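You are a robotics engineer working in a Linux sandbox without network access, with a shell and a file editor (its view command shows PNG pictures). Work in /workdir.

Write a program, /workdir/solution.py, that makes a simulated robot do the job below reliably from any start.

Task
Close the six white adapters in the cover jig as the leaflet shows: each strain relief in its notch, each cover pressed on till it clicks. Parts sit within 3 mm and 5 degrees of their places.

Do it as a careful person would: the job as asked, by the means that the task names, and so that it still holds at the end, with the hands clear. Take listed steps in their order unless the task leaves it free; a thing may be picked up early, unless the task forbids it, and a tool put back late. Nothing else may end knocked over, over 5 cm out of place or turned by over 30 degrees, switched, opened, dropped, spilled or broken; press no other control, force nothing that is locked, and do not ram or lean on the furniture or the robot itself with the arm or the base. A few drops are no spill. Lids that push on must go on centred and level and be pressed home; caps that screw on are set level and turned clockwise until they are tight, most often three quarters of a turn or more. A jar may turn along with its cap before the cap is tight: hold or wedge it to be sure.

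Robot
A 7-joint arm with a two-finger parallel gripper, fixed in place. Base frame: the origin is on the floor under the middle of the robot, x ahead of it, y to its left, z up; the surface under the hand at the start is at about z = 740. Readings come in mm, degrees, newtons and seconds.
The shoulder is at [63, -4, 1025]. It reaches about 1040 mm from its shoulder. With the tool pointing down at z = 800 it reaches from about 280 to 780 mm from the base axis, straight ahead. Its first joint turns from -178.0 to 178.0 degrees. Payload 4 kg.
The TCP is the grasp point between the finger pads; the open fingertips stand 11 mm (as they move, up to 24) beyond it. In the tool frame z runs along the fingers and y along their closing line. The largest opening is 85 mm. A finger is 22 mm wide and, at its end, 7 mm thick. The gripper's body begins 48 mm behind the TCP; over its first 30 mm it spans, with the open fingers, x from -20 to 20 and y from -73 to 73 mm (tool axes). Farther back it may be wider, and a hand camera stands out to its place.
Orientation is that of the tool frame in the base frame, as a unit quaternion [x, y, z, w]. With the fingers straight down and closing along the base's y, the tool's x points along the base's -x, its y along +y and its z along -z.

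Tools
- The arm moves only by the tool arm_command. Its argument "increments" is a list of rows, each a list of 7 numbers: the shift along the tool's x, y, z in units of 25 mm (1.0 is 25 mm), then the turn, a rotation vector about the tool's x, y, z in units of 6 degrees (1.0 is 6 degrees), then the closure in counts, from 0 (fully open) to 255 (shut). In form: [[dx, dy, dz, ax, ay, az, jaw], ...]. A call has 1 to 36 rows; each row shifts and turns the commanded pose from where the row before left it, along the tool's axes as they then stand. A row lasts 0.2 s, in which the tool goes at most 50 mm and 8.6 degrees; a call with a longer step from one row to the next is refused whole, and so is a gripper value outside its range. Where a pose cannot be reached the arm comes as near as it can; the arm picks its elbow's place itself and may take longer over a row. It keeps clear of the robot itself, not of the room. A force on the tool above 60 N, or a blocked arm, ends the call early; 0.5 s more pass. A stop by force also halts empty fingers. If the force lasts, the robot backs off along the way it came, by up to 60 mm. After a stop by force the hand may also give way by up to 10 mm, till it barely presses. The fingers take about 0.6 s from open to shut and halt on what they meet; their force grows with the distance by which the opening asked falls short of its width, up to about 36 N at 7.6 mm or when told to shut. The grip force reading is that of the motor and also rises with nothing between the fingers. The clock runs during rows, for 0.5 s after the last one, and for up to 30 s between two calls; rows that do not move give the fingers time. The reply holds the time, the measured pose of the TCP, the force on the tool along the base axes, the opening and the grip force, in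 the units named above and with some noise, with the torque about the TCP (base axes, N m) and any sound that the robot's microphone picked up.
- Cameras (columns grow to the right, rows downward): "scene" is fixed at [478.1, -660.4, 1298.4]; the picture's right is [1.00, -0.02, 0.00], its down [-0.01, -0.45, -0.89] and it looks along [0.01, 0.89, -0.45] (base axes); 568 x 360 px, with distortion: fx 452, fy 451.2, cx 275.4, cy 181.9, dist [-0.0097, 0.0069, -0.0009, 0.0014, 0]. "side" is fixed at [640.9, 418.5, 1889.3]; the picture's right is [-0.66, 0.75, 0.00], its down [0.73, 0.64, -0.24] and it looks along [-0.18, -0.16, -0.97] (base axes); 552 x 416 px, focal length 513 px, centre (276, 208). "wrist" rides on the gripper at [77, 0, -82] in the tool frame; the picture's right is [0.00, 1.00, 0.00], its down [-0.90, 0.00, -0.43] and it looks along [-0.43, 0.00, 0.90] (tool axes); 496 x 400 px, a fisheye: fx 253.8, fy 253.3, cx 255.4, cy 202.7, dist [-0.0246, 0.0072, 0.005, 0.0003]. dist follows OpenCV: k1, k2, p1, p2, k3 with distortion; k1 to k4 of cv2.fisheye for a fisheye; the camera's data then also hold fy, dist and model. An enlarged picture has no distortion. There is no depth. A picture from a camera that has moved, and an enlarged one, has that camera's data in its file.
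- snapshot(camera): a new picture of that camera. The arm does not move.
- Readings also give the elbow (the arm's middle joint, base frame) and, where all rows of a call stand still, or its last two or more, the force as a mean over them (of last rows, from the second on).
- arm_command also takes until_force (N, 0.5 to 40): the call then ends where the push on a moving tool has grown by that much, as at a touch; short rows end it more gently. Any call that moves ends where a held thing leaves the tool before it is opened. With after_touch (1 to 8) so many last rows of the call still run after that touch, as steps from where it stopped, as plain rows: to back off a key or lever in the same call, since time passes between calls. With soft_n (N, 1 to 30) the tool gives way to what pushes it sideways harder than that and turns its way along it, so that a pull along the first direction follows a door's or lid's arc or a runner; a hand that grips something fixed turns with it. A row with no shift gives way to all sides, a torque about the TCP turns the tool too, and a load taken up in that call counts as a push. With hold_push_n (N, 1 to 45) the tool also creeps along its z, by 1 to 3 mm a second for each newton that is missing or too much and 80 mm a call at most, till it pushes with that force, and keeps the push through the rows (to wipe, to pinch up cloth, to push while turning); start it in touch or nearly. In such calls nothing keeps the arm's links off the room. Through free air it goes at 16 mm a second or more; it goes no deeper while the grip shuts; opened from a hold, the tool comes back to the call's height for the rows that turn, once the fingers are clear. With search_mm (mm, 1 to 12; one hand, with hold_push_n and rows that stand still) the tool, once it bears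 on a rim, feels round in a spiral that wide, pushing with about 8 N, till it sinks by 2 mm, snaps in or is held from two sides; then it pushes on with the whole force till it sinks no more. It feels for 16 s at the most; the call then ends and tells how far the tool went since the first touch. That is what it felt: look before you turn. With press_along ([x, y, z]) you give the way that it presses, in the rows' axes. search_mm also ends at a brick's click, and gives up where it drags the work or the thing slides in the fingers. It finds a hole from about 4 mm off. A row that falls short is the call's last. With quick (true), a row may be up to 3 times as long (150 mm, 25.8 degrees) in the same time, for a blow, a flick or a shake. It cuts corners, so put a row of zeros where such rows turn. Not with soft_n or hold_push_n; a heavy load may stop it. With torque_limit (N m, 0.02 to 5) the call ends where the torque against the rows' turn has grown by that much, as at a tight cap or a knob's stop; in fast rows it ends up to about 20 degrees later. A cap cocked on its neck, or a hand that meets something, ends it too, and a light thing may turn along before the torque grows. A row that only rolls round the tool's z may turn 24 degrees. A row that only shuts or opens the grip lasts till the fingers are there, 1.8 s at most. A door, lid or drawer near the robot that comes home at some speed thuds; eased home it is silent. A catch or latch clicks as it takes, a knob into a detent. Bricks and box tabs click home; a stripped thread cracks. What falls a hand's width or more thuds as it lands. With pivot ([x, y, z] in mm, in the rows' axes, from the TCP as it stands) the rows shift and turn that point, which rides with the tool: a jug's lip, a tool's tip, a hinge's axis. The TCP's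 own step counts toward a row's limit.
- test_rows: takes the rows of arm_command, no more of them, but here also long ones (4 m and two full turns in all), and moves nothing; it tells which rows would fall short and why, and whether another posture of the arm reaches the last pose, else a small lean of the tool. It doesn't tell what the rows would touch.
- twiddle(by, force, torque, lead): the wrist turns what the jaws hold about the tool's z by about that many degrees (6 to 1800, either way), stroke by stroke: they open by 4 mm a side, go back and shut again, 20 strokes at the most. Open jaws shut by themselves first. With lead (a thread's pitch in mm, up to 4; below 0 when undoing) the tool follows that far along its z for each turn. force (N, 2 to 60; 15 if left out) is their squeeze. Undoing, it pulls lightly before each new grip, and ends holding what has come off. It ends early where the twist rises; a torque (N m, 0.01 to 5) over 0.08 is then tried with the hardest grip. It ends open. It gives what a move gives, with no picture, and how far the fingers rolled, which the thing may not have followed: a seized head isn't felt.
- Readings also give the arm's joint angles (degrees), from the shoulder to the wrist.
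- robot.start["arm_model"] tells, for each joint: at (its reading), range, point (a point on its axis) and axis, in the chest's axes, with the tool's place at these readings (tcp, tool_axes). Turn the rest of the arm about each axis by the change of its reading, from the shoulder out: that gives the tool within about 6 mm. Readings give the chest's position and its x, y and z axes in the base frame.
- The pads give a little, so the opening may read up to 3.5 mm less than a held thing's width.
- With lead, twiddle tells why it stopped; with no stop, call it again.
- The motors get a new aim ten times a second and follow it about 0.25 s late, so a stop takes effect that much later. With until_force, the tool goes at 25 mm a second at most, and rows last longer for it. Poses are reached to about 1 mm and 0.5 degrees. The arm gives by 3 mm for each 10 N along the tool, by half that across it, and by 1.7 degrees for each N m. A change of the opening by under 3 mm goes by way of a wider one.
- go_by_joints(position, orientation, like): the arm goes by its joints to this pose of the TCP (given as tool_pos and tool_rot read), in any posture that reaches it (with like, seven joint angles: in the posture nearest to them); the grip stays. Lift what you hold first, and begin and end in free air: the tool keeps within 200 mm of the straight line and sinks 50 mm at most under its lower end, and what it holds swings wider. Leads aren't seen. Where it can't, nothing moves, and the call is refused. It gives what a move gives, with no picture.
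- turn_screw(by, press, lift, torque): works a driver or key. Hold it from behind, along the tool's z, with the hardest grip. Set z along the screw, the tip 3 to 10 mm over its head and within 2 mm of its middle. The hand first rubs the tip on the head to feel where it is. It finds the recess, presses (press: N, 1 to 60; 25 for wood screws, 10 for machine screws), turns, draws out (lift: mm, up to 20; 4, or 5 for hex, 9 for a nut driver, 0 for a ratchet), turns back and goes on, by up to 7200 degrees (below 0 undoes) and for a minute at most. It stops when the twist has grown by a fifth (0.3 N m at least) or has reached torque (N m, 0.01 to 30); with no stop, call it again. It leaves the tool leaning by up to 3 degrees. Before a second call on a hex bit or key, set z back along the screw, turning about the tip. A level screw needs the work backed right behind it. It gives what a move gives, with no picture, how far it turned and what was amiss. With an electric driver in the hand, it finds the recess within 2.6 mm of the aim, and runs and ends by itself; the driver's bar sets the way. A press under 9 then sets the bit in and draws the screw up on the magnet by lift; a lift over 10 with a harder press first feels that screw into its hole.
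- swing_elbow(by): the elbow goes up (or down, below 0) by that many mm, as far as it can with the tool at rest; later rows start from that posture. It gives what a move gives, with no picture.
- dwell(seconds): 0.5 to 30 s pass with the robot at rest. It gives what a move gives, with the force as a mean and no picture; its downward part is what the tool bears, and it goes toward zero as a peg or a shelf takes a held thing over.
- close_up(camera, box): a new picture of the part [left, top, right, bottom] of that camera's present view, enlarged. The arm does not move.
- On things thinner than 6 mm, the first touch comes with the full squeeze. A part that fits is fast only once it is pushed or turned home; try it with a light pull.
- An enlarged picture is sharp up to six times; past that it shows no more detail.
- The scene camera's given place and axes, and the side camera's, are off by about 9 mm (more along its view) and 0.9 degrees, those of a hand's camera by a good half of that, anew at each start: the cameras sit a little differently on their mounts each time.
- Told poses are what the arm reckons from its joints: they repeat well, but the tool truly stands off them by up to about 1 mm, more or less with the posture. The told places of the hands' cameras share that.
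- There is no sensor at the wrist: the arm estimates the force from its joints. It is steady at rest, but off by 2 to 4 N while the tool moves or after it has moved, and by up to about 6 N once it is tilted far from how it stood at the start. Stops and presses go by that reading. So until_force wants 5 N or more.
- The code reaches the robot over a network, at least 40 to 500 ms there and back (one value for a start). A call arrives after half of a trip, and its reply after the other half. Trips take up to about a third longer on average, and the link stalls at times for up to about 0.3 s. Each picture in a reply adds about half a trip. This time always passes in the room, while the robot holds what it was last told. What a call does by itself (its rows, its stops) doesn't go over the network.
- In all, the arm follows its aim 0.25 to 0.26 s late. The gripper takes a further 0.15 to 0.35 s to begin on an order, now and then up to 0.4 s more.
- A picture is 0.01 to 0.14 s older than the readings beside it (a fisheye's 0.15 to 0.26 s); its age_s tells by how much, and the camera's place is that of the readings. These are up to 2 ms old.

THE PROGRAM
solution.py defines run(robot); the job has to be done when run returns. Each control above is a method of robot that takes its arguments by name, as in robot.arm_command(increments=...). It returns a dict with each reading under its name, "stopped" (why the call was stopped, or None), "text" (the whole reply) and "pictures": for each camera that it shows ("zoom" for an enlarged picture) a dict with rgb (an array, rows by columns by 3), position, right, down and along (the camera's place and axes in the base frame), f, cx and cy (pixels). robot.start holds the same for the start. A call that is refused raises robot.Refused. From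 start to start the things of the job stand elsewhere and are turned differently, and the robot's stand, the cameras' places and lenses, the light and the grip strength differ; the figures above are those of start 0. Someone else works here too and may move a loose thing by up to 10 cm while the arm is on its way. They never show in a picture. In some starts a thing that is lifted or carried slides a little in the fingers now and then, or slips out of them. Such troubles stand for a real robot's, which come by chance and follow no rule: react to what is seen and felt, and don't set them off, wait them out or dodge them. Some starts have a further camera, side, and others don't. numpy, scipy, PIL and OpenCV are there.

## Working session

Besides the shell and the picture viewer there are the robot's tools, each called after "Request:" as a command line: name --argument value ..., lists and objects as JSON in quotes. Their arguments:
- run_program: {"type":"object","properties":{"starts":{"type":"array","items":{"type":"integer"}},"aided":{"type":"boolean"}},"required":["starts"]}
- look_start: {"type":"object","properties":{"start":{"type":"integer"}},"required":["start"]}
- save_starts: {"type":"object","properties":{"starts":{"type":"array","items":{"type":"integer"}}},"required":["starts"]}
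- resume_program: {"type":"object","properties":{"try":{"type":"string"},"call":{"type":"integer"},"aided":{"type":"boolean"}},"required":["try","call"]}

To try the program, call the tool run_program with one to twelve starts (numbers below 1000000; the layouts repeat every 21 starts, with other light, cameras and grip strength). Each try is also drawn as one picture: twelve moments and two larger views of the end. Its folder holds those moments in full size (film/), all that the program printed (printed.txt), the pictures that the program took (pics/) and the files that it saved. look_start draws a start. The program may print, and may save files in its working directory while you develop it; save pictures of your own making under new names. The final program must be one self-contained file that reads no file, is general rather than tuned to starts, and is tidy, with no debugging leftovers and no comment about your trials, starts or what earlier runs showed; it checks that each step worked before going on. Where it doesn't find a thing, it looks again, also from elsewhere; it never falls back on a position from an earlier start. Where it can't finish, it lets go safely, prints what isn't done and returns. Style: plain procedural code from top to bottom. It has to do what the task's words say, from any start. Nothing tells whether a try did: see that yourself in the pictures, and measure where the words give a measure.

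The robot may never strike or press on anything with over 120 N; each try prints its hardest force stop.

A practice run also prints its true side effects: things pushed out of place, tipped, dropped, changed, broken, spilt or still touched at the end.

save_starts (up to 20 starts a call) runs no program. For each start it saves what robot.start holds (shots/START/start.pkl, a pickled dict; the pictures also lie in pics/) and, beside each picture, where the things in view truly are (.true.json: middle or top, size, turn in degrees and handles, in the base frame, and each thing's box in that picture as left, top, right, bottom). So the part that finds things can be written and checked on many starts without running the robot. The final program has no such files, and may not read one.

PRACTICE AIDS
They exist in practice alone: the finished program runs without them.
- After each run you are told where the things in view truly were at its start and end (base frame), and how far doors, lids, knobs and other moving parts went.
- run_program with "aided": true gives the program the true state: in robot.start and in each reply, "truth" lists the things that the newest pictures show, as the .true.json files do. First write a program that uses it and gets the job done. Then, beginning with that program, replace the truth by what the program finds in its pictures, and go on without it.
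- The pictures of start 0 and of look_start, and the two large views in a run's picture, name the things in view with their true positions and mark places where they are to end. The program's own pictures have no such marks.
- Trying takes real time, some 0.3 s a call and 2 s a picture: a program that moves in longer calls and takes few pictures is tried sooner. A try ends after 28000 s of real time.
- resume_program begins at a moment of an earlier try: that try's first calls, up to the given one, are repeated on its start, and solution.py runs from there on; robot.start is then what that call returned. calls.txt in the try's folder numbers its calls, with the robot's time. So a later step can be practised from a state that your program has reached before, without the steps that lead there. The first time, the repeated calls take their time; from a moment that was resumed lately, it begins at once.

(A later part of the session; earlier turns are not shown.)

```bash
cd /workdir; sed -n 28,170p runs/017_start1/printed.txt | cut -c1-200
```

```text
   move3 f=None at [-84.04 234.93 84.07 -0.01 0.04 0.11] err [0 0.08 -0.07 -0.01 0.04 0.11] F [-0.5, -0.1, 1.4] w 85.2 j [80, 40, 8, 91, -7, 50, -25] 
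fit_adapter  -> ([-4.99 214.52 -0.14 -0.06 0 0], [], 0.0115)
measure_adapter (0) -> [-4.99 214.52 -0.14 -0.06 0 0]
   move3 f=None at [-158.53 205.71 79.57 -0.01 0.04 0.11] err [0.09 0.38 0.43 0.05 0.04 0.11] F [-0.5, -0.3, 0.4] w 85.2 j [82, 33, 7, 107, -6, 40, -26] 
match_relief (view15, [-56 198.58 17.26 -0.06 -0 0], 3.5, 16, -10, 15) -> (0, [-66 198.59 17.26 -0.06 -0 0])
match_relief (view15, [-74 198.6 4.71 -0.06 0 0], 28, 180, -6, 24) -> (0.969, [-76.92 202.13 4.71 -11.56 -0 0])
== pick_relief ([-76.92 202.13 4.71 -11.56 -0 0], [-4.99 214.52 -0.14 -0.06 0 0]) t=43.9 call 26
   move3 f=None at [-81.95 202.19 64.57 -11.69 0.14 0.08] err [-0.13 -0.94 -0.79 -0.13 0.14 0.08] F [0.5, 1.5, 1.2] w 19.5 j [78, 41, 10, 95, -9, 45, -31] 
   move1 f=9 at [-81.67 203.18 46.07 -11.69 0.14 0.08] err [0.16 0.05 0.71 -0.13 0.14 0.08] F [0.4, 1.3, 1.7] w 19.5 j [78, 42, 9, 95, -9, 43, -31] 
   move1 f=9 at [-81.95 203.18 37.37 -11.58 0.01 -0.36] err [-0.13 0.05 0.01 -0.02 0.01 -0.36] F [-0.2, 0.5, 0.9] w 19.5 j [79, 44, 11, 95, -10, 42, -30] 
   move1 f=9 at [-81.95 203.18 31.67 -11.58 -0.26 0.32] err [-0.13 0.05 0.31 -0.02 -0.26 0.32] F [-0.4, 0.0, 1.1] w 19.5 j [78, 44, 10, 96, -11, 41, -29] 
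   move0 f=None at [-81.81 203.18 31.87 -11.58 -0.26 0.32] err  F [-0.5, -0.1, 0.9] w 9.6 j [78, 44, 10, 96, -11, 41, -29] 
pick_relief ([-76.92 202.13 4.71 -11.56 -0 0], [-4.99 214.52 -0.14 -0.06 0 0]) -> [5.26 -0 -26.94 0 0 -0]
== seat_relief ([5.26 -0 -26.94 0 0 -0], [-4.99 214.52 -0.14 -0.06 0 0]) t=53.6 call 31
   move2 f=None at [-61.3 198.39 63.77 0.09 -0.19 -0.17] err [-0.03 -0.19 -0.43 0.15 -0.19 -0.17] F [-0.3, 0.7, -0.5] w 9.6 j [75, 42, 8, 90, -7, 48, -20] 
   move1 f=9 at [-61.16 199.24 58.27 0.09 0.42 -0.18] err [0.11 0.66 0.07 0.16 0.42 -0.18] F [0.1, 0.6, -0.3] w 9.6 j [75, 43, 8, 91, -7, 46, -20] 
   move1 f=9 at [-61.58 198.54 53.07 0.09 0.04 0.11] err [-0.32 -0.05 -0.63 0.15 0.04 0.11] F [0.6, 0.7, 0.9] w 9.6 j [75, 43, 7, 91, -7, 46, -20] 
   move1 f=7 at [-60.94 198.18 44.57 -0.42 0.04 0.11] err [0.32 -0.4 5.87 -0.36 0.04 0.11] F [0.7, 0.4, 1.9] w 9.6 j [74, 44, 7, 91, -7, 45, -20] STOP
press ([-61.26 198.59 44.19 -0.06 -0 0], 7, 1) -> 0.374
   move1 f=14 at [-60.94 198.32 44.57 -0.01 -0.26 -0.02] err [0.32 -0.26 9.37 0.05 -0.26 -0.02] F [0.3, 0.2, 2.2] w 9.6 j [74, 44, 7, 91, -7, 45, -20] STOP
press ([-61.26 198.59 44.19 -0.06 -0 0], 14, 1) -> 0.374
   move0 f=None at [-60.94 198.32 44.17 -0.01 -0.26 -0.02] err  F [0.5, 1.1, -0.1] w 20.1 j [74, 44, 7, 91, -7, 45, -20] 
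   move3 f=None at [-159.59 205.07 79.47 0.09 0.11 -0.04] err [-0.97 -0.26 0.33 0.16 0.11 -0.04] F [1.4, 0.7, 0.7] w 20.1 j [82, 33, 7, 107, -6, 40, -27] 
match_relief (view16, [-56 198.58 17.26 -0.06 -0 0], 3.5, 16, -10, 15) -> (0.958, [-55.02 198.22 17.26 -2.06 -0 0])
match_relief (view16, [-74 198.6 4.71 -0.06 0 0], 28, 180, -6, 24) -> (0.678, [-53.72 198.1 4.71 -2.56 -0 0])
   move3 f=None at [-59.53 198.18 67.47 -2.01 -0.11 0.04] err [0.49 -0.22 -0.87 0.05 -0.11 0.04] F [0.9, 1.2, 0.7] w 0.0 j [74, 42, 7, 90, -6, 48, -22] 
   move1 f=9 at [-60.31 198.68 56.97 -2.01 -0.11 0.04] err [-0.29 0.28 0.63 0.05 -0.11 0.04] F [1.2, 0.5, 0.9] w 0.0 j [74, 43, 7, 91, -6, 47, -22] 
   move1 f=14 at [-60.87 198.96 46.77 -2.01 -0.11 0.04] err [-0.85 0.56 9.43 0.05 -0.11 0.04] F [1.1, -0.2, 2.2] w 0.0 j [74, 44, 6, 91, -6, 45, -22] STOP
press ([-60.02 198.4 46.33 -2.06 -0 0], 14) -> 0.433
   move1 f=6 at [-59.88 198.68 46.77 -2.48 0.28 -0.23] err [0.14 0.28 5.43 -0.42 0.28 -0.23] F [1.3, 0.1, 1.2] w 0.0 j [75, 44, 7, 91, -6, 45, -23] STOP
press ([-60.02 198.4 46.33 -2.06 -0 0], 6, 0.5) -> 0.433
press_relief ([-55.02 198.22 17.26 -2.06 -0 0]) -> 0.433
   move3 f=None at [-159.52 204.72 78.77 0.09 0.15 0.06] err [-0.9 -0.61 -0.37 0.15 0.15 0.06] F [1.0, 1.4, 0.0] w 0.0 j [81, 33, 6, 108, -5, 40, -27] 
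match_relief (view17, [-56 198.58 17.26 -0.06 -0 0], 3.5, 16, -10, 15) -> (0.965, [-54.38 198.06 17.26 -3.56 -0 0])
match_relief (view17, [-74 198.6 4.71 -0.06 0 0], 28, 180, -6, 24) -> (0.679, [-54.35 198.14 4.71 -3.56 -0 0])
== pick_relief ([-54.38 198.06 17.69 -3.56 0 0], [-4.99 214.52 -0.14 -0.06 0 0]) t=82.8 call 45
   move3 f=None at [-59.25 198.18 78.17 -3.61 -0.07 0.15] err [0.13 -0.19 -0.17 -0.05 -0.07 0.15] F [-0.6, 0.1, 0.2] w 20.1 j [74, 41, 6, 90, -6, 49, -24] 
   move1 f=9 at [-59.32 198.54 57.87 -3.46 -0.07 0.15] err [0.06 0.17 -0.47 0.1 -0.07 0.15] F [-0.1, 0.6, 1.9] w 20.1 j [74, 43, 6, 91, -6, 47, -24] 
   move1 f=9 at [-59.39 198.47 50.67 -3.46 -0.19 -0.17] err [-0.01 0.1 0.33 0.1 -0.19 -0.17] F [0.0, 0.8, 1.0] w 20.1 j [74, 44, 6, 90, -6, 46, -24] 
   move1 f=9 at [-58.96 198.61 44.27 -3.46 -0.03 0.25] err [0.41 0.24 -0.07 0.1 -0.03 0.25] F [0.1, -0.2, 0.2] w 20.1 j [74, 44, 6, 91, -6, 45, -24] 
   move0 f=None at [-58.96 198.61 44.37 -3.46 -0.03 0.25] err  F [0.0, -0.2, 0.3] w 9.6 j [74, 44, 6, 91, -6, 45, -24] 
pick_relief ([-54.38 198.06 17.69 -3.56 0 0], [-4.99 214.52 -0.14 -0.06 0 0]) -> [4.62 -0 -26.57 -0 0 -0]
== lay_relief_down ([-4.99 214.52 -0.14 -0.06 0 0]) t=92.8 call 50
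   move2 f=None at [-82.93 198.37 62.97 -0.27 0.27 -0.24] err [0.07 -0.24 -0.29 -0.21 0.27 -0.24] F [1.3, 1.8, -0.1] w 9.6 j [75, 40, 5, 95, -4, 44, -23] 
   move1 f=7 at [-83.07 198.09 31.77 -0.12 0.23 -0.34] err [-0.14 -0.28 39.77 0.15 -0.04 -0.11] F [0.5, 1.1, 2.0] w 9.6 j [75, 44, 5, 96, -5, 40, -23] STOP
   move0 f=None at [-83.07 198.09 31.67 -0.12 0.23 -0.34] err  F [0.5, 1.3, 1.2] w 20.1 j [75, 44, 5, 96, -5, 40, -23] 
   move1 f=None at [-82.93 197.95 83.97 -0.27 0.27 -0.24] err [0.14 -0.14 -0.03 -0.15 0.04 0.11] F [0.8, 0.2, -0.9] w 20.1 j [75, 38, 5, 94, -4, 48, -24] 
fit_relief (0) -> False
== fit_relief (0) t=102.2 call 54
   move3 f=None at [-88.49 234.71 83.67 -0.16 -0.19 -0.17] err [0.51 0.24 -0.47 -0.1 -0.19 -0.17] F [0.8, 0.9, 0.4] w 20.1 j [78, 40, 5, 91, -4, 49, -27] 
fit_adapter  -> ([-5.12 214.11 -0.22 -0.12 0 0], [], 0.0127)
measure_adapter (0) -> [-5.12 214.11 -0.22 -0.12 0 0]
   move3 f=None at [-159.24 204.58 79.27 -0.16 0.04 0.11] err [-0.47 -0.48 0.13 -0.05 0.04 0.11] F [-0.2, 0.7, 1.5] w 20.1 j [80, 33, 4, 107, -4, 40, -28] 
match_relief (view19, [-56.16 198.22 17.18 -0.12 -0 0], 3.5, 16, -10, 15) -> (0, [-66.16 198.24 17.18 -0.12 -0 0])
match_relief (view19, [-74.16 198.25 4.63 -0.12 0 0], 28, 180, -6, 24) -> (0.898, [-77.82 194.64 4.63 0.38 -0 0])
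== pick_relief ([-77.82 194.64 4.63 0.38 -0 0], [-5.12 214.11 -0.22 -0.12 0 0]) t=106.1 call 58
   move3 f=None at [-82.58 195.05 65.67 0.35 0.04 0.11] err [0.25 0.44 0.39 -0.04 0.04 0.11] F [0.2, 0.6, 0.0] w 20.1 j [73, 40, 4, 95, -4, 45, -23] 
   move1 f=9 at [-82.5 194.27 44.87 0.35 0.04 0.11] err [0.32 -0.34 -0.41 -0.04 0.04 0.11] F [0.0, 0.5, 1.3] w 20.1 j [73, 42, 4, 96, -4, 42, -22] 
   move1 f=9 at [-83.21 195.12 36.67 0.35 0.04 0.11] err [-0.39 0.51 -0.61 -0.04 0.04 0.11] F [0.8, -0.2, 1.6] w 20.1 j [73, 43, 4, 96, -4, 41, -23] 
   move1 f=9 at [-82.93 194.27 31.97 0.6 -0.19 -0.17] err [-0.11 -0.34 0.69 0.22 -0.19 -0.17] F [0.4, 0.1, 1.1] w 20.1 j [73, 44, 4, 96, -4, 41, -22] 
   move0 f=None at [-82.86 194.34 32.07 0.6 -0.19 -0.17] err  F [0.2, 0.1, 0.8] w 10.5 j [73, 44, 4, 96, -4, 41, -22] 
pick_relief ([-77.82 194.64 4.63 0.38 -0 0], [-5.12 214.11 -0.22 -0.12 0 0]) -> [5.2 0 -27.32 -0 0 0]
== seat_relief ([5.2 0 -27.32 -0 0 0], [-5.12 214.11 -0.22 -0.12 0 0]) t=115.8 call 63
   move2 f=None at [-61.51 198.47 64.47 0.24 -0.19 -0.17] err [-0.15 0.24 -0.03 0.36 -0.19 -0.17] F [1.1, 0.1, -0.2] w 10.5 j [73, 42, 4, 90, -3, 48, -23] 
   move1 f=9 at [-60.52 198.47 58.27 -0.27 0.09 0.21] err [0.84 0.24 -0.23 -0.15 0.09 0.21] F [1.2, 0.9, 1.5] w 10.5 j [72, 43, 4, 91, -4, 46, -23] 
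   move1 f=9 at [-61.86 197.97 53.87 -0.27 0.09 0.21] err [-0.5 -0.26 -0.13 -0.15 0.09 0.21] F [0.9, 1.9, 1.3] w 10.5 j [72, 43, 4, 91, -4, 46, -23] 
   move1 f=7 at [-61.3 198.25 43.17 -0.27 -0.19 -0.17] err [0.06 0.03 4.17 -0.15 -0.19 -0.17] F [0.8, 0.6, 2.0] w 10.5 j [73, 44, 4, 91, -3, 45, -23] STOP
press ([-61.36 198.23 44.5 -0.12 -0 0], 7, 1) -> -1.33
   move1 f=14 at [-61.15 198.25 43.07 -0.27 -0.19 -0.17] err [0.2 0.03 7.57 -0.15 -0.19 -0.17] F [0.4, 0.1, 2.3] w 10.5 j [73, 44, 4, 91, -3, 45, -23] STOP
press ([-61.36 198.23 44.5 -0.12 -0 0], 14, 1) -> -1.43
   move0 f=None at [-61.15 198.25 42.57 -0.27 -0.19 -0.17] err  F [0.5, 0.4, 2.1] w 20.1 j [73, 44, 4, 91, -3, 45, -23] 
   move3 f=None at [-158.53 205 79.07 -0.38 0.19 0.17] err [0.23 -0.06 -0.07 -0.26 0.19 0.17] F [0.5, 1.2, 0.2] w 20.1 j [79, 33, 3, 107, -3, 40, -29] 
match_relief (view20, [-56.16 198.22 17.18 -0.12 -0 0], 3.5, 16, -10, 15) -> (0.954, [-56.58 199.31 17.18 -0.62 -0 0])
match_relief (view20, [-74.16 198.25 4.63 -0.12 0 0], 28, 180, -6, 24) -> (0.657, [-55.95 199.45 4.63 -0.62 -0 0])
   move3 f=None at [-61.58 199.81 67.77 -0.16 0.02 -0.26] err [-0 0.45 -0.49 0.45 0.02 -0.26] F [1.6, 1.2, 1.4] w 0.0 j [72, 42, 3, 90, -2, 48, -24] 
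   move1 f=9 at [-61.23 199.6 56.17 -0.63 0.02 -0.26] err [0.35 0.23 -0.09 -0.01 0.02 -0.26] F [0.1, 0.6, 0.8] w 0.0 j [72, 43, 3, 91, -3, 46, -24] 
   move1 f=14 at [-61.94 200.73 46.67 -0.63 -0.1 0.66] err [-0.36 1.36 9.41 -0.01 -0.1 0.66] F [0.0, 2.0, 2.2] w 0.0 j [72, 44, 2, 92, -3, 44, -24] STOP
press ([-61.58 199.36 46.25 -0.62 -0 0], 14) -> 0.413
   move1 f=6 at [-62.08 199.45 46.77 -0.63 0.11 -0.04] err [-0.5 0.09 5.51 -0.01 0.11 -0.04] F [0.3, 1.5, 1.8] w 0.0 j [72, 44, 3, 91, -3, 45, -24] STOP
press ([-61.58 199.36 46.25 -0.62 -0 0], 6, 0.5) -> 0.513
press_relief ([-56.58 199.31 17.18 -0.62 -0 0]) -> 0.513
   move3 f=None at [-158.53 205.57 78.67 -0.16 0.06 -0.15] err [0.23 0.51 -0.47 -0.05 0.06 -0.15] F [0.0, 1.1, 0.5] w 0.0 j [79, 33, 2, 107, -2, 40, -30] 
match_relief (view21, [-56.16 198.22 17.18 -0.12 -0 0], 3.5, 16, -10, 15) -> (0.969, [-54.74 196.84 17.18 -3.12 -0 0])
match_relief (view21, [-74.16 198.25 4.63 -0.12 0 0], 28, 180, -6, 24) -> (0.678, [-54.93 196.67 4.63 -3.62 -0 0])
== pick_relief ([-54.74 196.84 17.69 -3.12 0 0], [-5.12 214.11 -0.22 -0.12 0 0]) t=145.7 call 77
   move3 f=None at [-59.24 197.19 78.07 -3.1 -0.26 -0.03] err [0.48 0.09 -0.27 0.02 -0.26 -0.03] F [0.3, 0.8, -0.1] w 20.1 j [72, 41, 3, 90, -3, 50, -26] 
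   move1 f=9 at [-60.16 196.98 58.77 -3.1 -0.26 -0.03] err [-0.43 -0.13 0.43 0.02 -0.26 -0.03] F [1.3, 0.0, 0.9] w 20.1 j [72, 43, 3, 90, -3, 47, -26] 
   move1 f=9 at [-59.17 197.27 50.17 -3.1 0.44 0.2] err [0.55 0.16 -0.17 0.02 0.44 0.2] F [0.8, -0.2, 2.0] w 20.1 j [72, 44, 3, 92, -3, 45, -26] 
   move1 f=9 at [-60.02 197.12 44.67 -3.1 -0.21 0.08] err [-0.29 0.02 0.33 0.02 -0.21 0.08] F [1.6, 0.1, 1.7] w 20.1 j [72, 44, 3, 91, -3, 45, -26] 
   move0 f=None at [-59.95 197.34 44.87 -3.1 -0.07 0.15] err  F [1.0, 0.8, 1.6] w 9.6 j [72, 44, 3, 91, -3, 45, -26] 
pick_relief ([-54.74 196.84 17.69 -3.12 0 0], [-5.12 214.11 -0.22 -0.12 0 0]) -> [5.39 -0 -26.96 -0 0 -0]
== lay_relief_down ([-5.12 214.11 -0.22 -0.12 0 0]) t=155.9 call 82
   move2 f=None at [-83.22 197.95 62.67 -0.42 -0.04 -0.11] err [-0.06 -0.32 -0.51 -0.3 -0.04 -0.11] F [1.9, 0.5, 0.3] w 9.6 j [73, 40, 2, 95, -2, 44, -25] 
   move1 f=7 at [-82.51 197.95 32.47 -0.42 -0.04 -0.11] err [0.71 0 40.47 0 0 0] F [0.3, 0.5, 2.8] w 9.6 j [72, 44, 2, 96, -2, 40, -25] STOP
   move0 f=None at [-82.51 197.95 32.47 -0.42 -0.04 -0.11] err  F [0.5, 0.5, 2.2] w 19.5 j [72, 44, 2, 96, -2, 40, -25] 
   move1 f=None at [-82.93 198.23 83.97 -0.42 -0.04 -0.11] err [-0.42 0.28 -0.03 0 0 0] F [0.8, 0.6, -0.3] w 19.5 j [72, 38, 2, 94, -1, 48, -26] 
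fit_relief (0) -> False
== fit_relief (0) t=165.4 call 86
   move3 f=None at [-89.62 233.58 83.67 0.09 -0.04 -0.11] err [-0.5 -0.56 -0.47 0.21 -0.04 -0.11] F [1.6, 0.3, -0.9] w 19.5 j [76, 40, 2, 92, -1, 49, -29] 
fit_adapter  -> ([-4.56 214.33 0.43 0.85 0 0], [], 0.0154)
measure_adapter (0) -> [-4.56 214.33 0.43 0.85 0 0]
   move3 f=None at [-157.96 203.17 79.27 0.6 -0.15 -0.06] err [0.06 0.47 0.13 -0.25 -0.15 -0.06] F [0.3, 0.7, 0.5] w 19.5 j [77, 33, 1, 107, -1, 40, -30] 
match_relief (view23, [-55.31 197.58 17.83 0.85 -0 0], 3.5, 16, -10, 15) -> (0, [-65.31 197.43 17.83 0.85 -0 0])
match_relief (view23, [-73.31 197.31 5.28 0.85 0 0], 28, 180, -6, 24) -> (0.899, [-75.33 196.16 5.28 0.35 -0 0])
== pick_relief ([-75.33 196.16 5.28 0.35 -0 0], [-4.56 214.33 0.43 0.85 0 0]) t=169.2 call 90
   move3 f=None at [-80.32 196.75 66.17 0.6 0.11 -0.04] err [0.01 0.62 0.24 0.25 0.11 -0.04] F [1.1, 0.0, 0.6] w 19.5 j [72, 40, 1, 94, -1, 45, -25] 
   move1 f=9 at [-79.47 196.04 45.77 0.6 0.11 -0.04] err [0.86 -0.09 -0.16 0.25 0.11 -0.04] F [0.8, 0.7, 0.9] w 19.5 j [72, 42, 1, 95, -1, 42, -25] 
   move1 f=9 at [-80.74 196.18 38.47 0.09 0.11 -0.04] err [-0.41 0.05 0.54 -0.26 0.11 -0.04] F [0.6, 1.4, 1.8] w 19.5 j [72, 43, 1, 96, -1, 41, -26] 
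   move1 f=9 at [-80.31 196.32 31.27 0.09 -0.17 0.19] err [0.01 0.2 -0.66 -0.26 -0.17 0.19] F [1.0, 1.7, 2.0] w 19.5 j [71, 44, 1, 96, -1, 41, -25] 
   move0 f=None at [-80.24 196.25 31.47 0.09 -0.17 0.19] err  F [0.6, 1.6, 2.0] w 10.5 j [71, 44, 1, 96, -1, 41, -25] 
pick_relief ([-75.33 196.16 5.28 0.35 -0 0], [-4.56 214.33 0.43 0.85 0 0]) -> [5.06 -0 -25.97 0 0 -0]
== seat_relief ([5.06 -0 -25.97 0 0 -0], [-4.56 214.33 0.43 0.85 0 0]) t=179.1 call 95
   move2 f=None at [-60.3 197.41 64.17 1.07 0.26 0.02] err [0.07 -0.1 0.37 0.22 0.26 0.02] F [0.9, -1.2, 0.6] w 10.5 j [71, 42, 1, 91, 0, 47, -24] 
   move1 f=9 at [-60.3 197.26 57.87 0.6 -0.17 0.19] err [0.07 -0.24 0.07 -0.25 -0.17 0.19] F [0.8, 0.7, 1.6] w 10.5 j [70, 43, 0, 91, -1, 46, -24] 
   move1 f=9 at [-60.52 197.19 53.27 1.07 0.08 -0.41] err [-0.14 -0.31 -0.03 0.22 0.08 -0.41] F [0.4, 1.4, 1.2] w 10.5 j [71, 44, 1, 91, 0, 46, -24] 
   move1 f=7 at [-60.16 197.55 47.97 1.07 -0.35 -0.23] err [0.21 0.05 9.67 0.22 -0.35 -0.23] F [0.8, 0.7, 1.1] w 10.5 j [70, 44, 0, 91, 0, 46, -24] STOP
press ([-60.38 197.5 43.8 0.85 -0 0], 7, 1) -> 4.17
   move1 f=12 at [-60.23 197.19 42.67 0.71 0.19 0.17] err [0.14 -0.31 6.87 -0.14 0.19 0.17] F [1.0, 0.5, 2.1] w 10.5 j [70, 44, 0, 92, -1, 44, -24] STOP
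press ([-60.38 197.5 43.8 0.85 -0 0], 12, 1) -> -1.13
   move1 f=14 at [-59.81 197.48 42.77 0.71 0.09 0.21] err [0.57 -0.02 7.97 -0.14 0.09 0.21] F [0.7, -0.1, 1.7] w 10.5 j [70, 44, 0, 91, 0, 44, -24] STOP
press ([-60.38 197.5 43.8 0.85 -0 0], 14, 1) -> -1.03
   move0 f=None at [-59.88 197.41 42.77 0.71 0.09 0.21] err  F [0.8, 0.6, 0.5] w 20.1 j [70, 44, 0, 91, 0, 44, -24] 
   move3 f=None at [-157.54 203.17 78.17 0.71 0.26 0.02] err [0.48 0.47 -0.97 -0.14 0.26 0.02] F [1.2, 0.2, 0.8] w 20.1 j [77, 33, 0, 107, 0, 39, -31] 
match_relief (view24, [-55.31 197.58 17.83 0.85 -0 0], 3.5, 16, -10, 15) -> (0.961, [-55.47 197.88 17.83 1.85 -0 0])
match_relief (view24, [-73.31 197.31 5.28 0.85 0 0], 28, 180, -6, 24) -> (0.672, [-58.09 197.8 5.28 2.35 -0 0])
   move3 f=None at [-60.52 198.18 69.17 2.09 0.06 -0.15] err [-0.05 0.47 0.26 0.24 0.06 -0.15] F [0.9, 0.3, 1.1] w 0.0 j [70, 42, 0, 90, 0, 48, -24] 
   move1 f=9 at [-60.23 197.9 56.47 1.58 -0.27 0.24] err [0.23 0.18 -0.44 -0.27 -0.27 0.24] F [0.8, 0.1, 0.9] w 0.0 j [70, 43, -1, 90, 0, 46, -24] 
   !! 107 ['stopped in row 10: the force on the tool passed its limit at 60 N (the readings are from after the stop); the commanded pose is now the measured one']
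   move1 f=14 at [-60.09 197.05 49.07 1.48 0.23 -0.35] err [0.37 -0.66 11.16 -0.37 0.23 -0.35] F [1.5, -2.3, 2.9] w 6.0 j [70, 44, 0, 91, 1, 45, -24] STOP
press ([-60.46 197.72 46.9 1.85 -0 0], 14) -> 2.16
   move1 f=6 at [-60.02 197.69 47.97 1.48 0.26 0.02] err [0.44 -0.03 6.06 -0.37 0.26 0.02] F [0.6, -0.3, 0.9] w 0.0 j [70, 44, 0, 91, 0, 45, -24] STOP
press ([-60.46 197.72 46.9 1.85 -0 0], 6, 0.5) -> 1.06
press_relief ([-55.47 197.88 17.83 1.85 -0 0]) -> 1.06
   move3 f=None at [-158.39 203.02 79.17 1.22 -0.12 0.3] err [-0.37 0.33 0.03 0.37 -0.12 0.3] F [0.3, 0.4, -0.6] w 0.0 j [76, 33, -1, 107, 0, 40, -30] 
match_relief (view25, [-55.31 197.58 17.83 0.85 -0 0], 3.5, 16, -10, 15) -> (0, [-65.31 197.43 17.83 0.85 -0 0])
match_relief (view25, [-73.31 197.31 5.28 0.85 0 0], 28, 180, -6, 24) -> (0.716, [-56.82 206.41 5.28 -6.65 -0 0])
   move3 f=None at [-166.04 220.27 79.07 0.71 0.06 -0.15] err [0.24 -0.3 -0.07 -0.14 0.06 -0.15] F [1.0, -0.1, -0.3] w 0.0 j [79, 33, 0, 107, 1, 40, -34] 
match_relief (view26, [-55.31 197.58 17.83 0.85 -0 0], 3.5, 16, -10, 15) -> (0, [-65.31 197.43 17.83 0.85 -0 0])
match_relief (view26, [-73.31 197.31 5.28 0.85 0 0], 42, 180, -6, 24) -> (0.723, [-55.66 204.41 5.28 -5.15 -0 0])
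   move3 f=None at [-165.65 184.56 78.67 0.71 0.06 -0.15] err [0.1 -0.01 -0.47 -0.14 0.06 -0.15] F [0.4, -0.1, -0.2] w 0.0 j [75, 32, -1, 110, 1, 38, -30] 
match_relief (view27, [-55.31 197.58 17.83 0.85 -0 0], 3.5, 16, -10, 15) -> (0, [-65.31 197.43 17.83 0.85 -0 0])
match_relief (view27, [-73.31 197.31 5.28 0.85 0 0], 42, 180, -6, 24) -> (0.722, [-55.98 208.58 5.28 -6.65 -0 0])
   move3 f=None at [-192.82 201.64 79.77 1.22 -0.32 0.13] err [0.19 -0.53 0.63 0.37 -0.32 0.13] F [1.3, 0.7, 0.2] w 0.0 j [78, 30, -1, 113, 0, 37, -33] 
```

View /workdir/runs/017_start1/film.png

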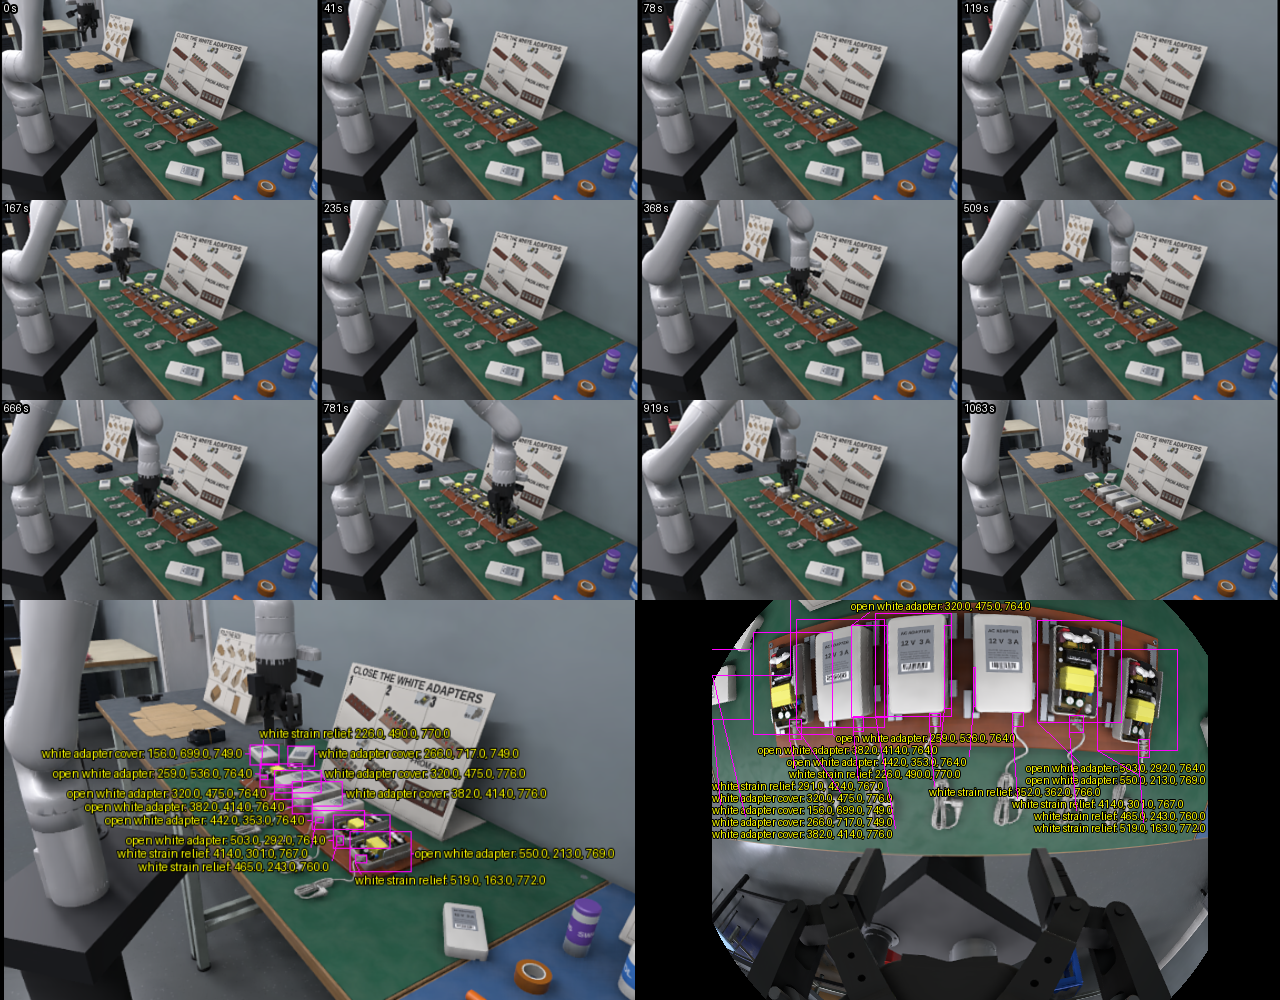

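```bash
cd /workdir; n=$(grep -n '== fit_relief (5)' runs/017_start1/printed.txt | head -1 | cut -d: -f1); sed -n "$n,\$p" runs/017_start1/printed.txt | head -60 | cut -c1-200; echo ......; sed -n "$n,\$p" runs/017_start1/printed.txt | tail -n +61 | grep -v '^   move' | cut -c1-180 | head -120
```

```text
== fit_relief (5) t=773.9 call 429
   move3 f=None at [-84.19 -194.92 83.57 -0.16 0.11 -0.04] err [-0.15 0.22 -0.57 -0.16 0.11 -0.04] F [0.7, 0.8, 0.5] w 20.1 j [16, 37, -11, 98, 9, 45, 14] 
fit_adapter  -> ([-4.68 -215.82 0.01 -0.08 0 0], [], 0.0185)
measure_adapter (5) -> [-4.68 -215.82 0.01 -0.08 0 0]
   move3 f=None at [-158.12 -225.41 79.77 -0.16 0.11 -0.04] err [0.2 -0.44 0.63 -0.09 0.11 -0.04] F [1.5, 0.1, 1.1] w 20.1 j [8, 32, -11, 109, 9, 39, 20] 
match_relief (view96, [-55.71 -231.75 17.41 -0.08 -0 0], 3.5, 16, -10, 15) -> (0, [-65.71 -231.74 17.41 -0.08 -0 0])
match_relief (view96, [-73.71 -231.73 4.86 -0.08 0 0], 28, 180, -6, 24) -> (0.97, [-76.43 -231.39 4.86 8.92 -0 0])
== pick_relief ([-76.43 -231.39 4.86 8.92 -0 0], [-4.68 -215.82 0.01 -0.08 0 0]) t=778.8 call 433
   move3 f=None at [-81.32 -231.83 65.17 8.96 -0.25 0.26] err [0.05 0.33 -0.34 0.04 -0.25 0.26] F [0.8, 0.2, 0.0] w 20.1 j [12, 41, -13, 95, 12, 46, 24] 
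   move1 f=9 at [-80.9 -231.97 45.37 8.96 0.1 -0.05] err [0.47 0.19 -0.14 0.04 0.1 -0.05] F [0.5, -0.5, 1.5] w 20.1 j [12, 43, -12, 96, 12, 42, 24] 
   move1 f=9 at [-82.24 -232.75 37.77 8.96 0.1 -0.05] err [-0.87 -0.59 0.26 0.04 0.1 -0.05] F [0.8, 1.1, 1.3] w 20.1 j [12, 44, -12, 96, 12, 41, 24] 
   move1 f=9 at [-81.32 -231.97 31.77 8.96 0.1 -0.05] err [0.05 0.19 0.26 0.04 0.1 -0.05] F [1.4, 1.0, 1.9] w 20.1 j [12, 44, -12, 97, 13, 40, 24] 
   move0 f=None at [-81.11 -232.04 31.27 8.96 -0.05 0.15] err  F [1.4, 1.3, -0.1] w 9.6 j [12, 44, -12, 96, 13, 41, 24] 
pick_relief ([-76.43 -231.39 4.86 8.92 -0 0], [-4.68 -215.82 0.01 -0.08 0 0]) -> [4.88 -0 -26.91 -0 -0 0]
== seat_relief ([4.88 -0 -26.91 -0 -0 0], [-4.68 -215.82 0.01 -0.08 0 0]) t=788.7 call 438
   move2 f=None at [-60.67 -231.67 64.57 0.2 0.04 0.11] err [-0.09 0.08 0.24 0.28 0.04 0.11] F [1.0, -0.2, -0.8] w 9.6 j [14, 42, -10, 91, 9, 47, 17] 
   move1 f=9 at [-60.67 -232.09 58.77 -0.38 -0.24 -0.27] err [-0.09 -0.35 0.44 -0.3 -0.24 -0.27] F [1.2, 1.2, 1.2] w 9.6 j [15, 43, -10, 91, 10, 46, 16] 
   move1 f=9 at [-60.25 -231.67 53.87 -0.27 0.04 0.11] err [0.34 0.08 0.04 -0.19 0.04 0.11] F [1.8, 1.0, 1.8] w 9.6 j [14, 44, -10, 92, 10, 46, 16] 
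   move1 f=7 at [-60.04 -231.74 43.27 0.24 0.04 0.11] err [0.55 0.01 4.44 0.32 0.04 0.11] F [0.5, 0.3, 1.4] w 9.6 j [14, 45, -10, 92, 10, 44, 16] STOP
press ([-60.58 -231.74 44.32 -0.08 -0 0], 7, 1) -> -1.06
   move1 f=14 at [-60.18 -231.45 43.17 -0.27 0.53 -0.22] err [0.41 0.29 7.84 -0.19 0.53 -0.22] F [-0.1, 0.2, 1.6] w 9.6 j [15, 44, -10, 93, 10, 43, 16] STOP
press ([-60.58 -231.74 44.32 -0.08 -0 0], 14, 1) -> -1.16
   move0 f=None at [-60.32 -231.6 42.47 -0.27 0.47 -0.07] err  F [0.9, -0.1, 0.9] w 20.1 j [15, 44, -10, 93, 10, 43, 16] 
   move3 f=None at [-158.19 -224.78 79.57 -0.38 0.26 0.02] err [0.13 0.2 0.43 -0.3 0.26 0.02] F [0.6, 0.8, -0.8] w 20.1 j [8, 32, -11, 109, 9, 39, 20] 
match_relief (view97, [-55.71 -231.75 17.41 -0.08 -0 0], 3.5, 16, -10, 15) -> (0.914, [-56.29 -232.06 17.41 3.42 -0 0])
match_relief (view97, [-73.71 -231.73 4.86 -0.08 0 0], 28, 180, -6, 24) -> (0.664, [-60.3 -232.37 4.86 3.42 -0 0])
   move3 f=None at [-61.1 -232.23 67.77 3.63 -0.3 -0.11] err [0.18 0.13 -0.73 0.21 -0.3 -0.11] F [1.1, 1.2, 1.6] w 0.0 j [14, 42, -11, 91, 10, 48, 19] 
   move1 f=9 at [-60.81 -232.23 56.37 3.73 -0.01 0.26] err [0.46 0.13 -0.13 0.31 -0.01 0.26] F [1.6, 0.9, 0.7] w 0.0 j [14, 44, -11, 92, 10, 46, 20] 
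   move1 f=14 at [-60.1 -234.49 47.17 3.22 0.38 -0.55] err [1.17 -2.13 9.67 -0.2 0.38 -0.55] F [1.0, 1.7, 0.3] w 0.0 j [14, 44, -10, 92, 11, 44, 19] STOP
press ([-61.28 -232.36 46.49 3.42 -0 0], 14) -> 0.675
   move1 f=6 at [-59.75 -234.42 46.67 3.22 0.17 -0.45] err [1.53 -2.06 5.17 -0.2 0.17 -0.45] F [0.0, 1.7, 0.5] w 0.0 j [14, 44, -10, 92, 11, 44, 18] STOP
press ([-61.28 -232.36 46.49 3.42 -0 0], 6, 0.5) -> 0.175
press_relief ([-56.29 -232.06 17.41 3.42 -0 0]) -> 0.175
   move3 f=None at [-158.4 -225.27 78.87 0.09 -0.04 0.51] err [-0.08 -0.3 -0.27 0.17 -0.04 0.51] F [1.4, 1.4, 0.4] w 0.0 j [7, 33, -12, 109, 9, 40, 21] 
match_relief (view98, [-55.71 -231.75 17.41 -0.08 -0 0], 3.5, 16, -10, 15) -> (0.953, [-54.83 -231.2 17.41 6.92 -0 0])
match_relief (view98, [-73.71 -231.73 4.86 -0.08 0 0], 28, 180, -6, 24) -> (0.673, [-59.74 -231.75 4.86 6.92 -0 0])
== pick_relief ([-54.83 -231.2 17.59 6.92 0 0], [-4.68 -215.82 0.01 -0.08 0 0]) t=819.3 call 452
   move3 f=None at [-59.33 -232.02 78.77 6.76 -0.1 -0.46] err [0.47 -0.22 0.53 -0.16 -0.1 -0.46] F [0.2, 0.5, 0.2] w 20.1 j [13, 42, -12, 90, 11, 49, 22] 
   move1 f=9 at [-60.18 -231.6 57.57 6.76 0.26 0] err [-0.38 0.2 -0.67 -0.16 0.26 0] F [0.4, 1.6, 2.0] w 20.1 j [13, 43, -12, 92, 11, 46, 22] 
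   move1 f=9 at [-60.04 -231.6 50.57 7.27 -0.26 0.25] err [-0.24 0.2 0.33 0.35 -0.26 0.25] F [1.3, 1.3, 1.0] w 20.1 j [13, 44, -12, 91, 12, 46, 22] 
   move1 f=9 at [-59.82 -231.67 44.17 6.76 0.26 0] err [-0.03 0.13 -0.07 -0.16 0.26 0] F [1.5, 1.2, 0.7] w 20.1 j [13, 45, -12, 92, 12, 44, 22] 
   move0 f=None at [-59.75 -231.74 44.27 6.76 0.26 0] err  F [1.4, 0.9, 0.6] w 9.6 j [13, 45, -12, 92, 12, 44, 22] 
pick_relief ([-54.83 -231.2 17.59 6.92 0 0], [-4.68 -215.82 0.01 -0.08 0 0]) -> [4.89 -0 -26.6 0 -0 -0]
== lay_relief_down ([-4.68 -215.82 0.01 -0.08 0 0]) t=829.5 call 457
   move2 f=None at [-82.38 -232.05 62.87 0.2 -0.27 0.24] err [0.33 -0.33 -0.55 0.28 -0.27 0.24] F [1.6, 1.8, -0.7] w 9.6 j [13, 41, -10, 95, 10, 45, 17] 
   move1 f=7 at [-82.38 -232.05 49.97 0.2 -0.17 0.19] err [0 0 57.97 -0 0.11 -0.04] F [1.5, 0.2, 1.1] w 9.6 j [13, 42, -10, 96, 10, 43, 17] STOP
   move0 f=None at [-82.24 -232.04 49.97 0.2 -0.17 0.19] err  F [1.7, 0.6, 0.6] w 20.1 j [13, 42, -10, 96, 10, 43, 17] 
   move1 f=None at [-82.52 -231.62 84.07 0.2 -0.17 0.19] err [-0.28 0.42 0.07 0 0 0] F [1.4, 0.9, -1.1] w 20.1 j [12, 39, -11, 94, 9, 48, 18] 
fit_relief (5) -> False
== fit_relief (5) t=837.7 call 461
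   move3 f=None at [-88.29 -195.92 84.07 -0.27 0.21 -0.09] err [0.4 -0.06 -0.07 -0.19 0.21 -0.09] F [2.4, 0.1, 0.1] w 20.1 j [16, 37, -11, 99, 9, 45, 13] 
   move3 f=None at [-88.67 -171.1 108.47 -0.01 -0.41 -0.08] err [-0.01 -0.24 -0.67 0.06 -0.41 -0.08] F [0.5, 1.1, 0.0] w 20.1 j [19, 34, -11, 99, 9, 48, 11] 
   move3 f=None at [-89.32 -220.31 139.27 -0.01 0.26 0.02] err [-0.6 0.54 0.13 0.06 0.26 0.02] F [1.1, 1.1, 0.2] w 20.1 j [13, 33, -12, 94, 8, 54, 18] 
Setback: adapter 6 was not found in its place
   move1 f=None at [-89.11 -220.53 149.47 -0.01 0.26 0.02] err [0.21 -0.21 0.2 0 0 0] F [1.2, 1.1, -0.8] w 20.1 j [13, 32, -12, 93, 8, 56, 18] 
== fit_relief (5) t=845.7 call 468
   move3 f=None at [-88.86 -195.49 83.87 -0.01 -0.06 0.15] err [-0.16 0.36 -0.27 0.06 -0.06 0.15] F [2.0, -0.3, 0.1] w 20.1 j [16, 37, -11, 99, 9, 45, 14] 
   move3 f=None at [-88.67 -171.1 109.37 -0.12 -0.04 -0.11] err [-0.01 -0.24 0.23 -0.04 -0.04 -0.11] F [1.2, 0.1, -0.5] w 20.1 j [18, 34, -11, 99, 8, 48, 11] 
   move3 f=None at [-88.9 -220.88 139.37 -0.12 -0.04 -0.11] err [-0.17 -0.02 0.23 -0.04 -0.04 -0.11] F [0.6, 0.6, -0.2] w 20.1 j [13, 33, -12, 93, 8, 54, 18] 
Setback: adapter 6 was not found in its place
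......
== fit_relief (5) t=854.5 call 475
Setback: adapter 6 was not found in its place
== fit_relief (5) t=863.2 call 482
Setback: adapter 6 was not found in its place
== fit_relief (5) t=871.8 call 489
Setback: adapter 6 was not found in its place
== survey (1) t=880.4 call 496
measure_cover ([-16.64 358.09 11 84 -0 0]) -> [-16.05 357.24 11.08 85.87 -0 0]
measure_cover ([-138.67 375.63 11 66 -0 0]) -> [-138.85 374.87 11.04 67.5 0 -0]
measure_cover ([127.02 339.43 11 -132 -0 0]) -> [128.68 337.88 10.71 -132.21 -0 -0]
survey (1) -> ([-16.05 357.24 11.08 85.87 -0 0], [-138.85 374.87 11.04 67.5 0 -0], [128.68 337.88 10.71 -132.21 -0 -0])
== pick_cover ([-138.85 374.87 11.04 67.5 0 -0], [0 0 5.02 0 -0 0]) t=889.5 call 503
measure_cover ([-138.85 374.87 11.04 67.5 0 -0]) -> [-138.27 374.55 12.27 67.5 -0 -0]
pick_cover ([-138.85 374.87 11.04 67.5 0 -0], [0 0 5.02 0 -0 0]) -> [0.21 0 -4.9 0.01 -0 0]
== put_cover_on ([0.21 0 -4.9 0.01 -0 0], 1) t=903.6 call 509
measure_cover ([-5.3 128.32 68.67 -0 -0.11 0.04], 8, 0, (0, -5)) -> [-4.86 128.36 68.06 0.17 -0.31 -0.45]
   !! 514 ['heard: snap']
press ([-5.23 128.41 43.05 -0.25 0.21 0.5], 8) -> 0.512
press ([-5.23 128.41 43.05 -0.25 0.21 0.5], 22, 1) -> 0.712
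== confirm_cover (1, 0) t=922.0 call 517
measure_cover ([-4.57 128.5 37.56 -0.06 -0 0]) -> [-3.72 128.73 38.08 -0.34 -0.22 -0.04]
== survey (1) t=924.0 call 519
measure_cover ([-16.49 358.6 11 84 -0 0]) -> [-15.81 357.67 10.98 85.87 -0 0]
measure_cover ([127.15 339.39 11 -132 -0 0]) -> [128.55 337.71 10.99 -132.17 -0 -0]
survey (1) -> ([-15.81 357.67 10.98 85.87 -0 0], [128.55 337.71 10.99 -132.17 -0 -0])
== pick_cover ([-15.81 357.67 10.98 85.87 -0 0], [0 0 5.02 0 -0 0]) t=931.6 call 525
measure_cover ([-15.81 357.67 10.98 85.87 -0 0]) -> None
Setback: a cover is no longer where it was
== survey (1) t=939.5 call 528
measure_cover ([36.45 404.15 11 84 -0 0]) -> [38 403.64 10.78 84.47 0 0]
measure_cover ([127.2 339.48 11 -132 -0 0]) -> [128.71 337.92 10.85 -132.16 -0 -0]
survey (1) -> ([38 403.64 10.78 84.47 0 0], [128.71 337.92 10.85 -132.16 -0 -0])
== pick_cover ([38 403.64 10.78 84.47 0 0], [0 0 5.02 0 -0 0]) t=947.6 call 534
Setback: there is no free way for the hand
== survey (1) t=950.8 call 535
measure_cover ([36.7 404.14 11 84 -0 0]) -> [38.19 403.56 10.79 84.46 0 0]
measure_cover ([127.4 339.55 11 -132 -0 0]) -> [128.63 337.98 11.16 -132.21 0 -0]
survey (1) -> ([38.19 403.56 10.79 84.46 0 0], [128.63 337.98 11.16 -132.21 0 -0])
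== pick_cover ([38.19 403.56 10.79 84.46 0 0], [0 0 5.02 0 -0 0]) t=956.5 call 541
Setback: there is no free way for the hand
== survey (1) t=960.1 call 542
measure_cover ([36.44 404.22 11 84 -0 0]) -> [37.78 403.52 11.03 84.49 0 0]
measure_cover ([127.11 339.29 11 -132 -0 0]) -> [128.4 337.75 11.23 -132.18 0 -0]
survey (1) -> ([37.78 403.52 11.03 84.49 0 0], [128.4 337.75 11.23 -132.18 0 -0])
== survey (-1) t=965.8 call 548
measure_cover ([-187.95 -395.7 11 -48 -0 0]) -> [-188.74 -396.75 11.28 -50.33 -0 0]
measure_cover ([-48.31 -443.15 11 48 -0 0]) -> [-47.93 -444.48 10.93 46.25 -0 0]
measure_cover ([-53.56 -327.54 11 -12 -0 0]) -> [-53.77 -328.12 11.17 -9.89 0 -0]
measure_cover ([-220.85 -357.53 11 132 -0 0]) -> None
measure_cover ([69.58 -657.76 11 102 -0 0]) -> None
survey (-1) -> ([-188.74 -396.75 11.28 -50.33 -0 0], [-47.93 -444.48 10.93 46.25 -0 0], [-53.77 -328.12 11.17 -9.89 0 -0])
== pick_cover ([-188.74 -396.75 11.28 -50.33 -0 0], [0 0 5.02 0 -0 0]) t=977.6 call 557
measure_cover ([-188.74 -396.75 11.28 -50.33 -0 0]) -> [-188.33 -396.94 11.72 -50.34 -0 0]
pick_cover ([-188.74 -396.75 11.28 -50.33 -0 0], [0 0 5.02 0 -0 0]) -> [0.23 0 -4.95 -0.24 0.01 -0]
== put_cover_on ([0.23 0 -4.95 -0.24 0.01 -0], 3) t=993.5 call 563
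measure_cover ([-3.26 -43.81 66.62 0.98 -0.33 -0.23], 8, 0, (0, -5)) -> [-3.64 -44.54 66.51 1.02 -0.55 -0.06]
   !! 568 ['heard: snap']
press ([-4.12 -43.25 42.37 1.4 0.21 -0.17], 8) -> 1.19
press ([-4.12 -43.25 42.37 1.4 0.21 -0.17], 22, 1) -> 0.892
== confirm_cover (3, 1) t=1013.1 call 571
measure_cover ([-4.24 -43.99 37.32 1.2 -0 0]) -> [-3.97 -43.63 37.82 1.49 -0.17 0.11]
== survey (-1) t=1015.1 call 573
measure_cover ([-48.18 -442.99 11 48 -0 0]) -> [-47.63 -444.22 10.71 46.26 -0 0]
measure_cover ([-53.53 -327.31 11 -12 -0 0]) -> [-53.58 -327.83 11.27 -9.89 0 -0]
measure_cover ([70.02 -657.63 11 102 -0 0]) -> None
survey (-1) -> ([-47.63 -444.22 10.71 46.26 -0 0], [-53.58 -327.83 11.27 -9.89 0 -0])
== pick_cover ([-53.58 -327.83 11.27 -9.89 0 -0], [0 0 5.02 0 -0 0]) t=1023.7 call 580
measure_cover ([-53.58 -327.83 11.27 -9.89 0 -0]) -> [-53.72 -328.23 11.78 -9.92 -0 0]
pick_cover ([-53.58 -327.83 11.27 -9.89 0 -0], [0 0 5.02 0 -0 0]) -> [0.08 -0 -4.59 0.1 0.07 0]
== put_cover_on ([0.08 -0 -4.59 0.1 0.07 0], 2) t=1038.2 call 586
measure_cover ([-5.17 41.89 69.18 -0.28 0.13 -0.15], 8, 0, (0, -5)) -> [-5.42 41.78 68.77 -0.16 0.04 0.14]
   !! 591 ['heard: snap']
press ([-4.4 42.41 42.3 -0.25 0.02 -0.28], 8) -> 0.671
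press ([-4.4 42.41 42.3 -0.25 0.02 -0.28], 22, 1) -> 0.671
== confirm_cover (2, 2) t=1057.5 call 594
measure_cover ([-4.56 42.28 37.3 -0.04 -0 0]) -> [-4.19 42.09 37.89 -0.15 -0.02 -0.21]
Not done: adapter 1 has neither its strain relief nor its cover fitted.
Not done: adapter 5 has neither its strain relief nor its cover fitted.
Not done: adapter 6 has neither its strain relief nor its cover fitted.
3 of 6 adapters are closed.
jig [415.22 387.05 747.93 44.94 -0 0] leaflet [111 -14 -8 3 -20 0] wall 276.0 mount [6.34 -3.67 -11.14 0.42 -0.08 -0.15] real 933 cpu 40 pics 157
```

```bash
cd /workdir; cat > my/views.py <<'E'
import sys,pickle,numpy as np,cv2
L=pickle.load(open(sys.argv[1]+'/log.pkl','rb'))
out=sys.argv[2]; nc=int(sys.argv[3]); size=int(sys.argv[4])
ims=[]
for i in map(int,sys.argv[5:]):
    im=cv2.resize(np.ascontiguousarray(L[i]['rgb'][...,::-1]),(size,size),interpolation=cv2.INTER_AREA)
    cv2.putText(im,str(i),(5,20),0,0.7,(0,255,255),2); ims.append(im)
while len(ims)%nc: ims.append(ims[0]*0)
cv2.imwrite(out,np.vstack([np.hstack(ims[r:r+nc]) for r in range(0,len(ims),nc)]))
E
python3 my/views.py runs/017_start1 my/a.png 4 400 15 16 17 19 20 21 24 25 46 47 50 51
```

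```text
(no output)
```

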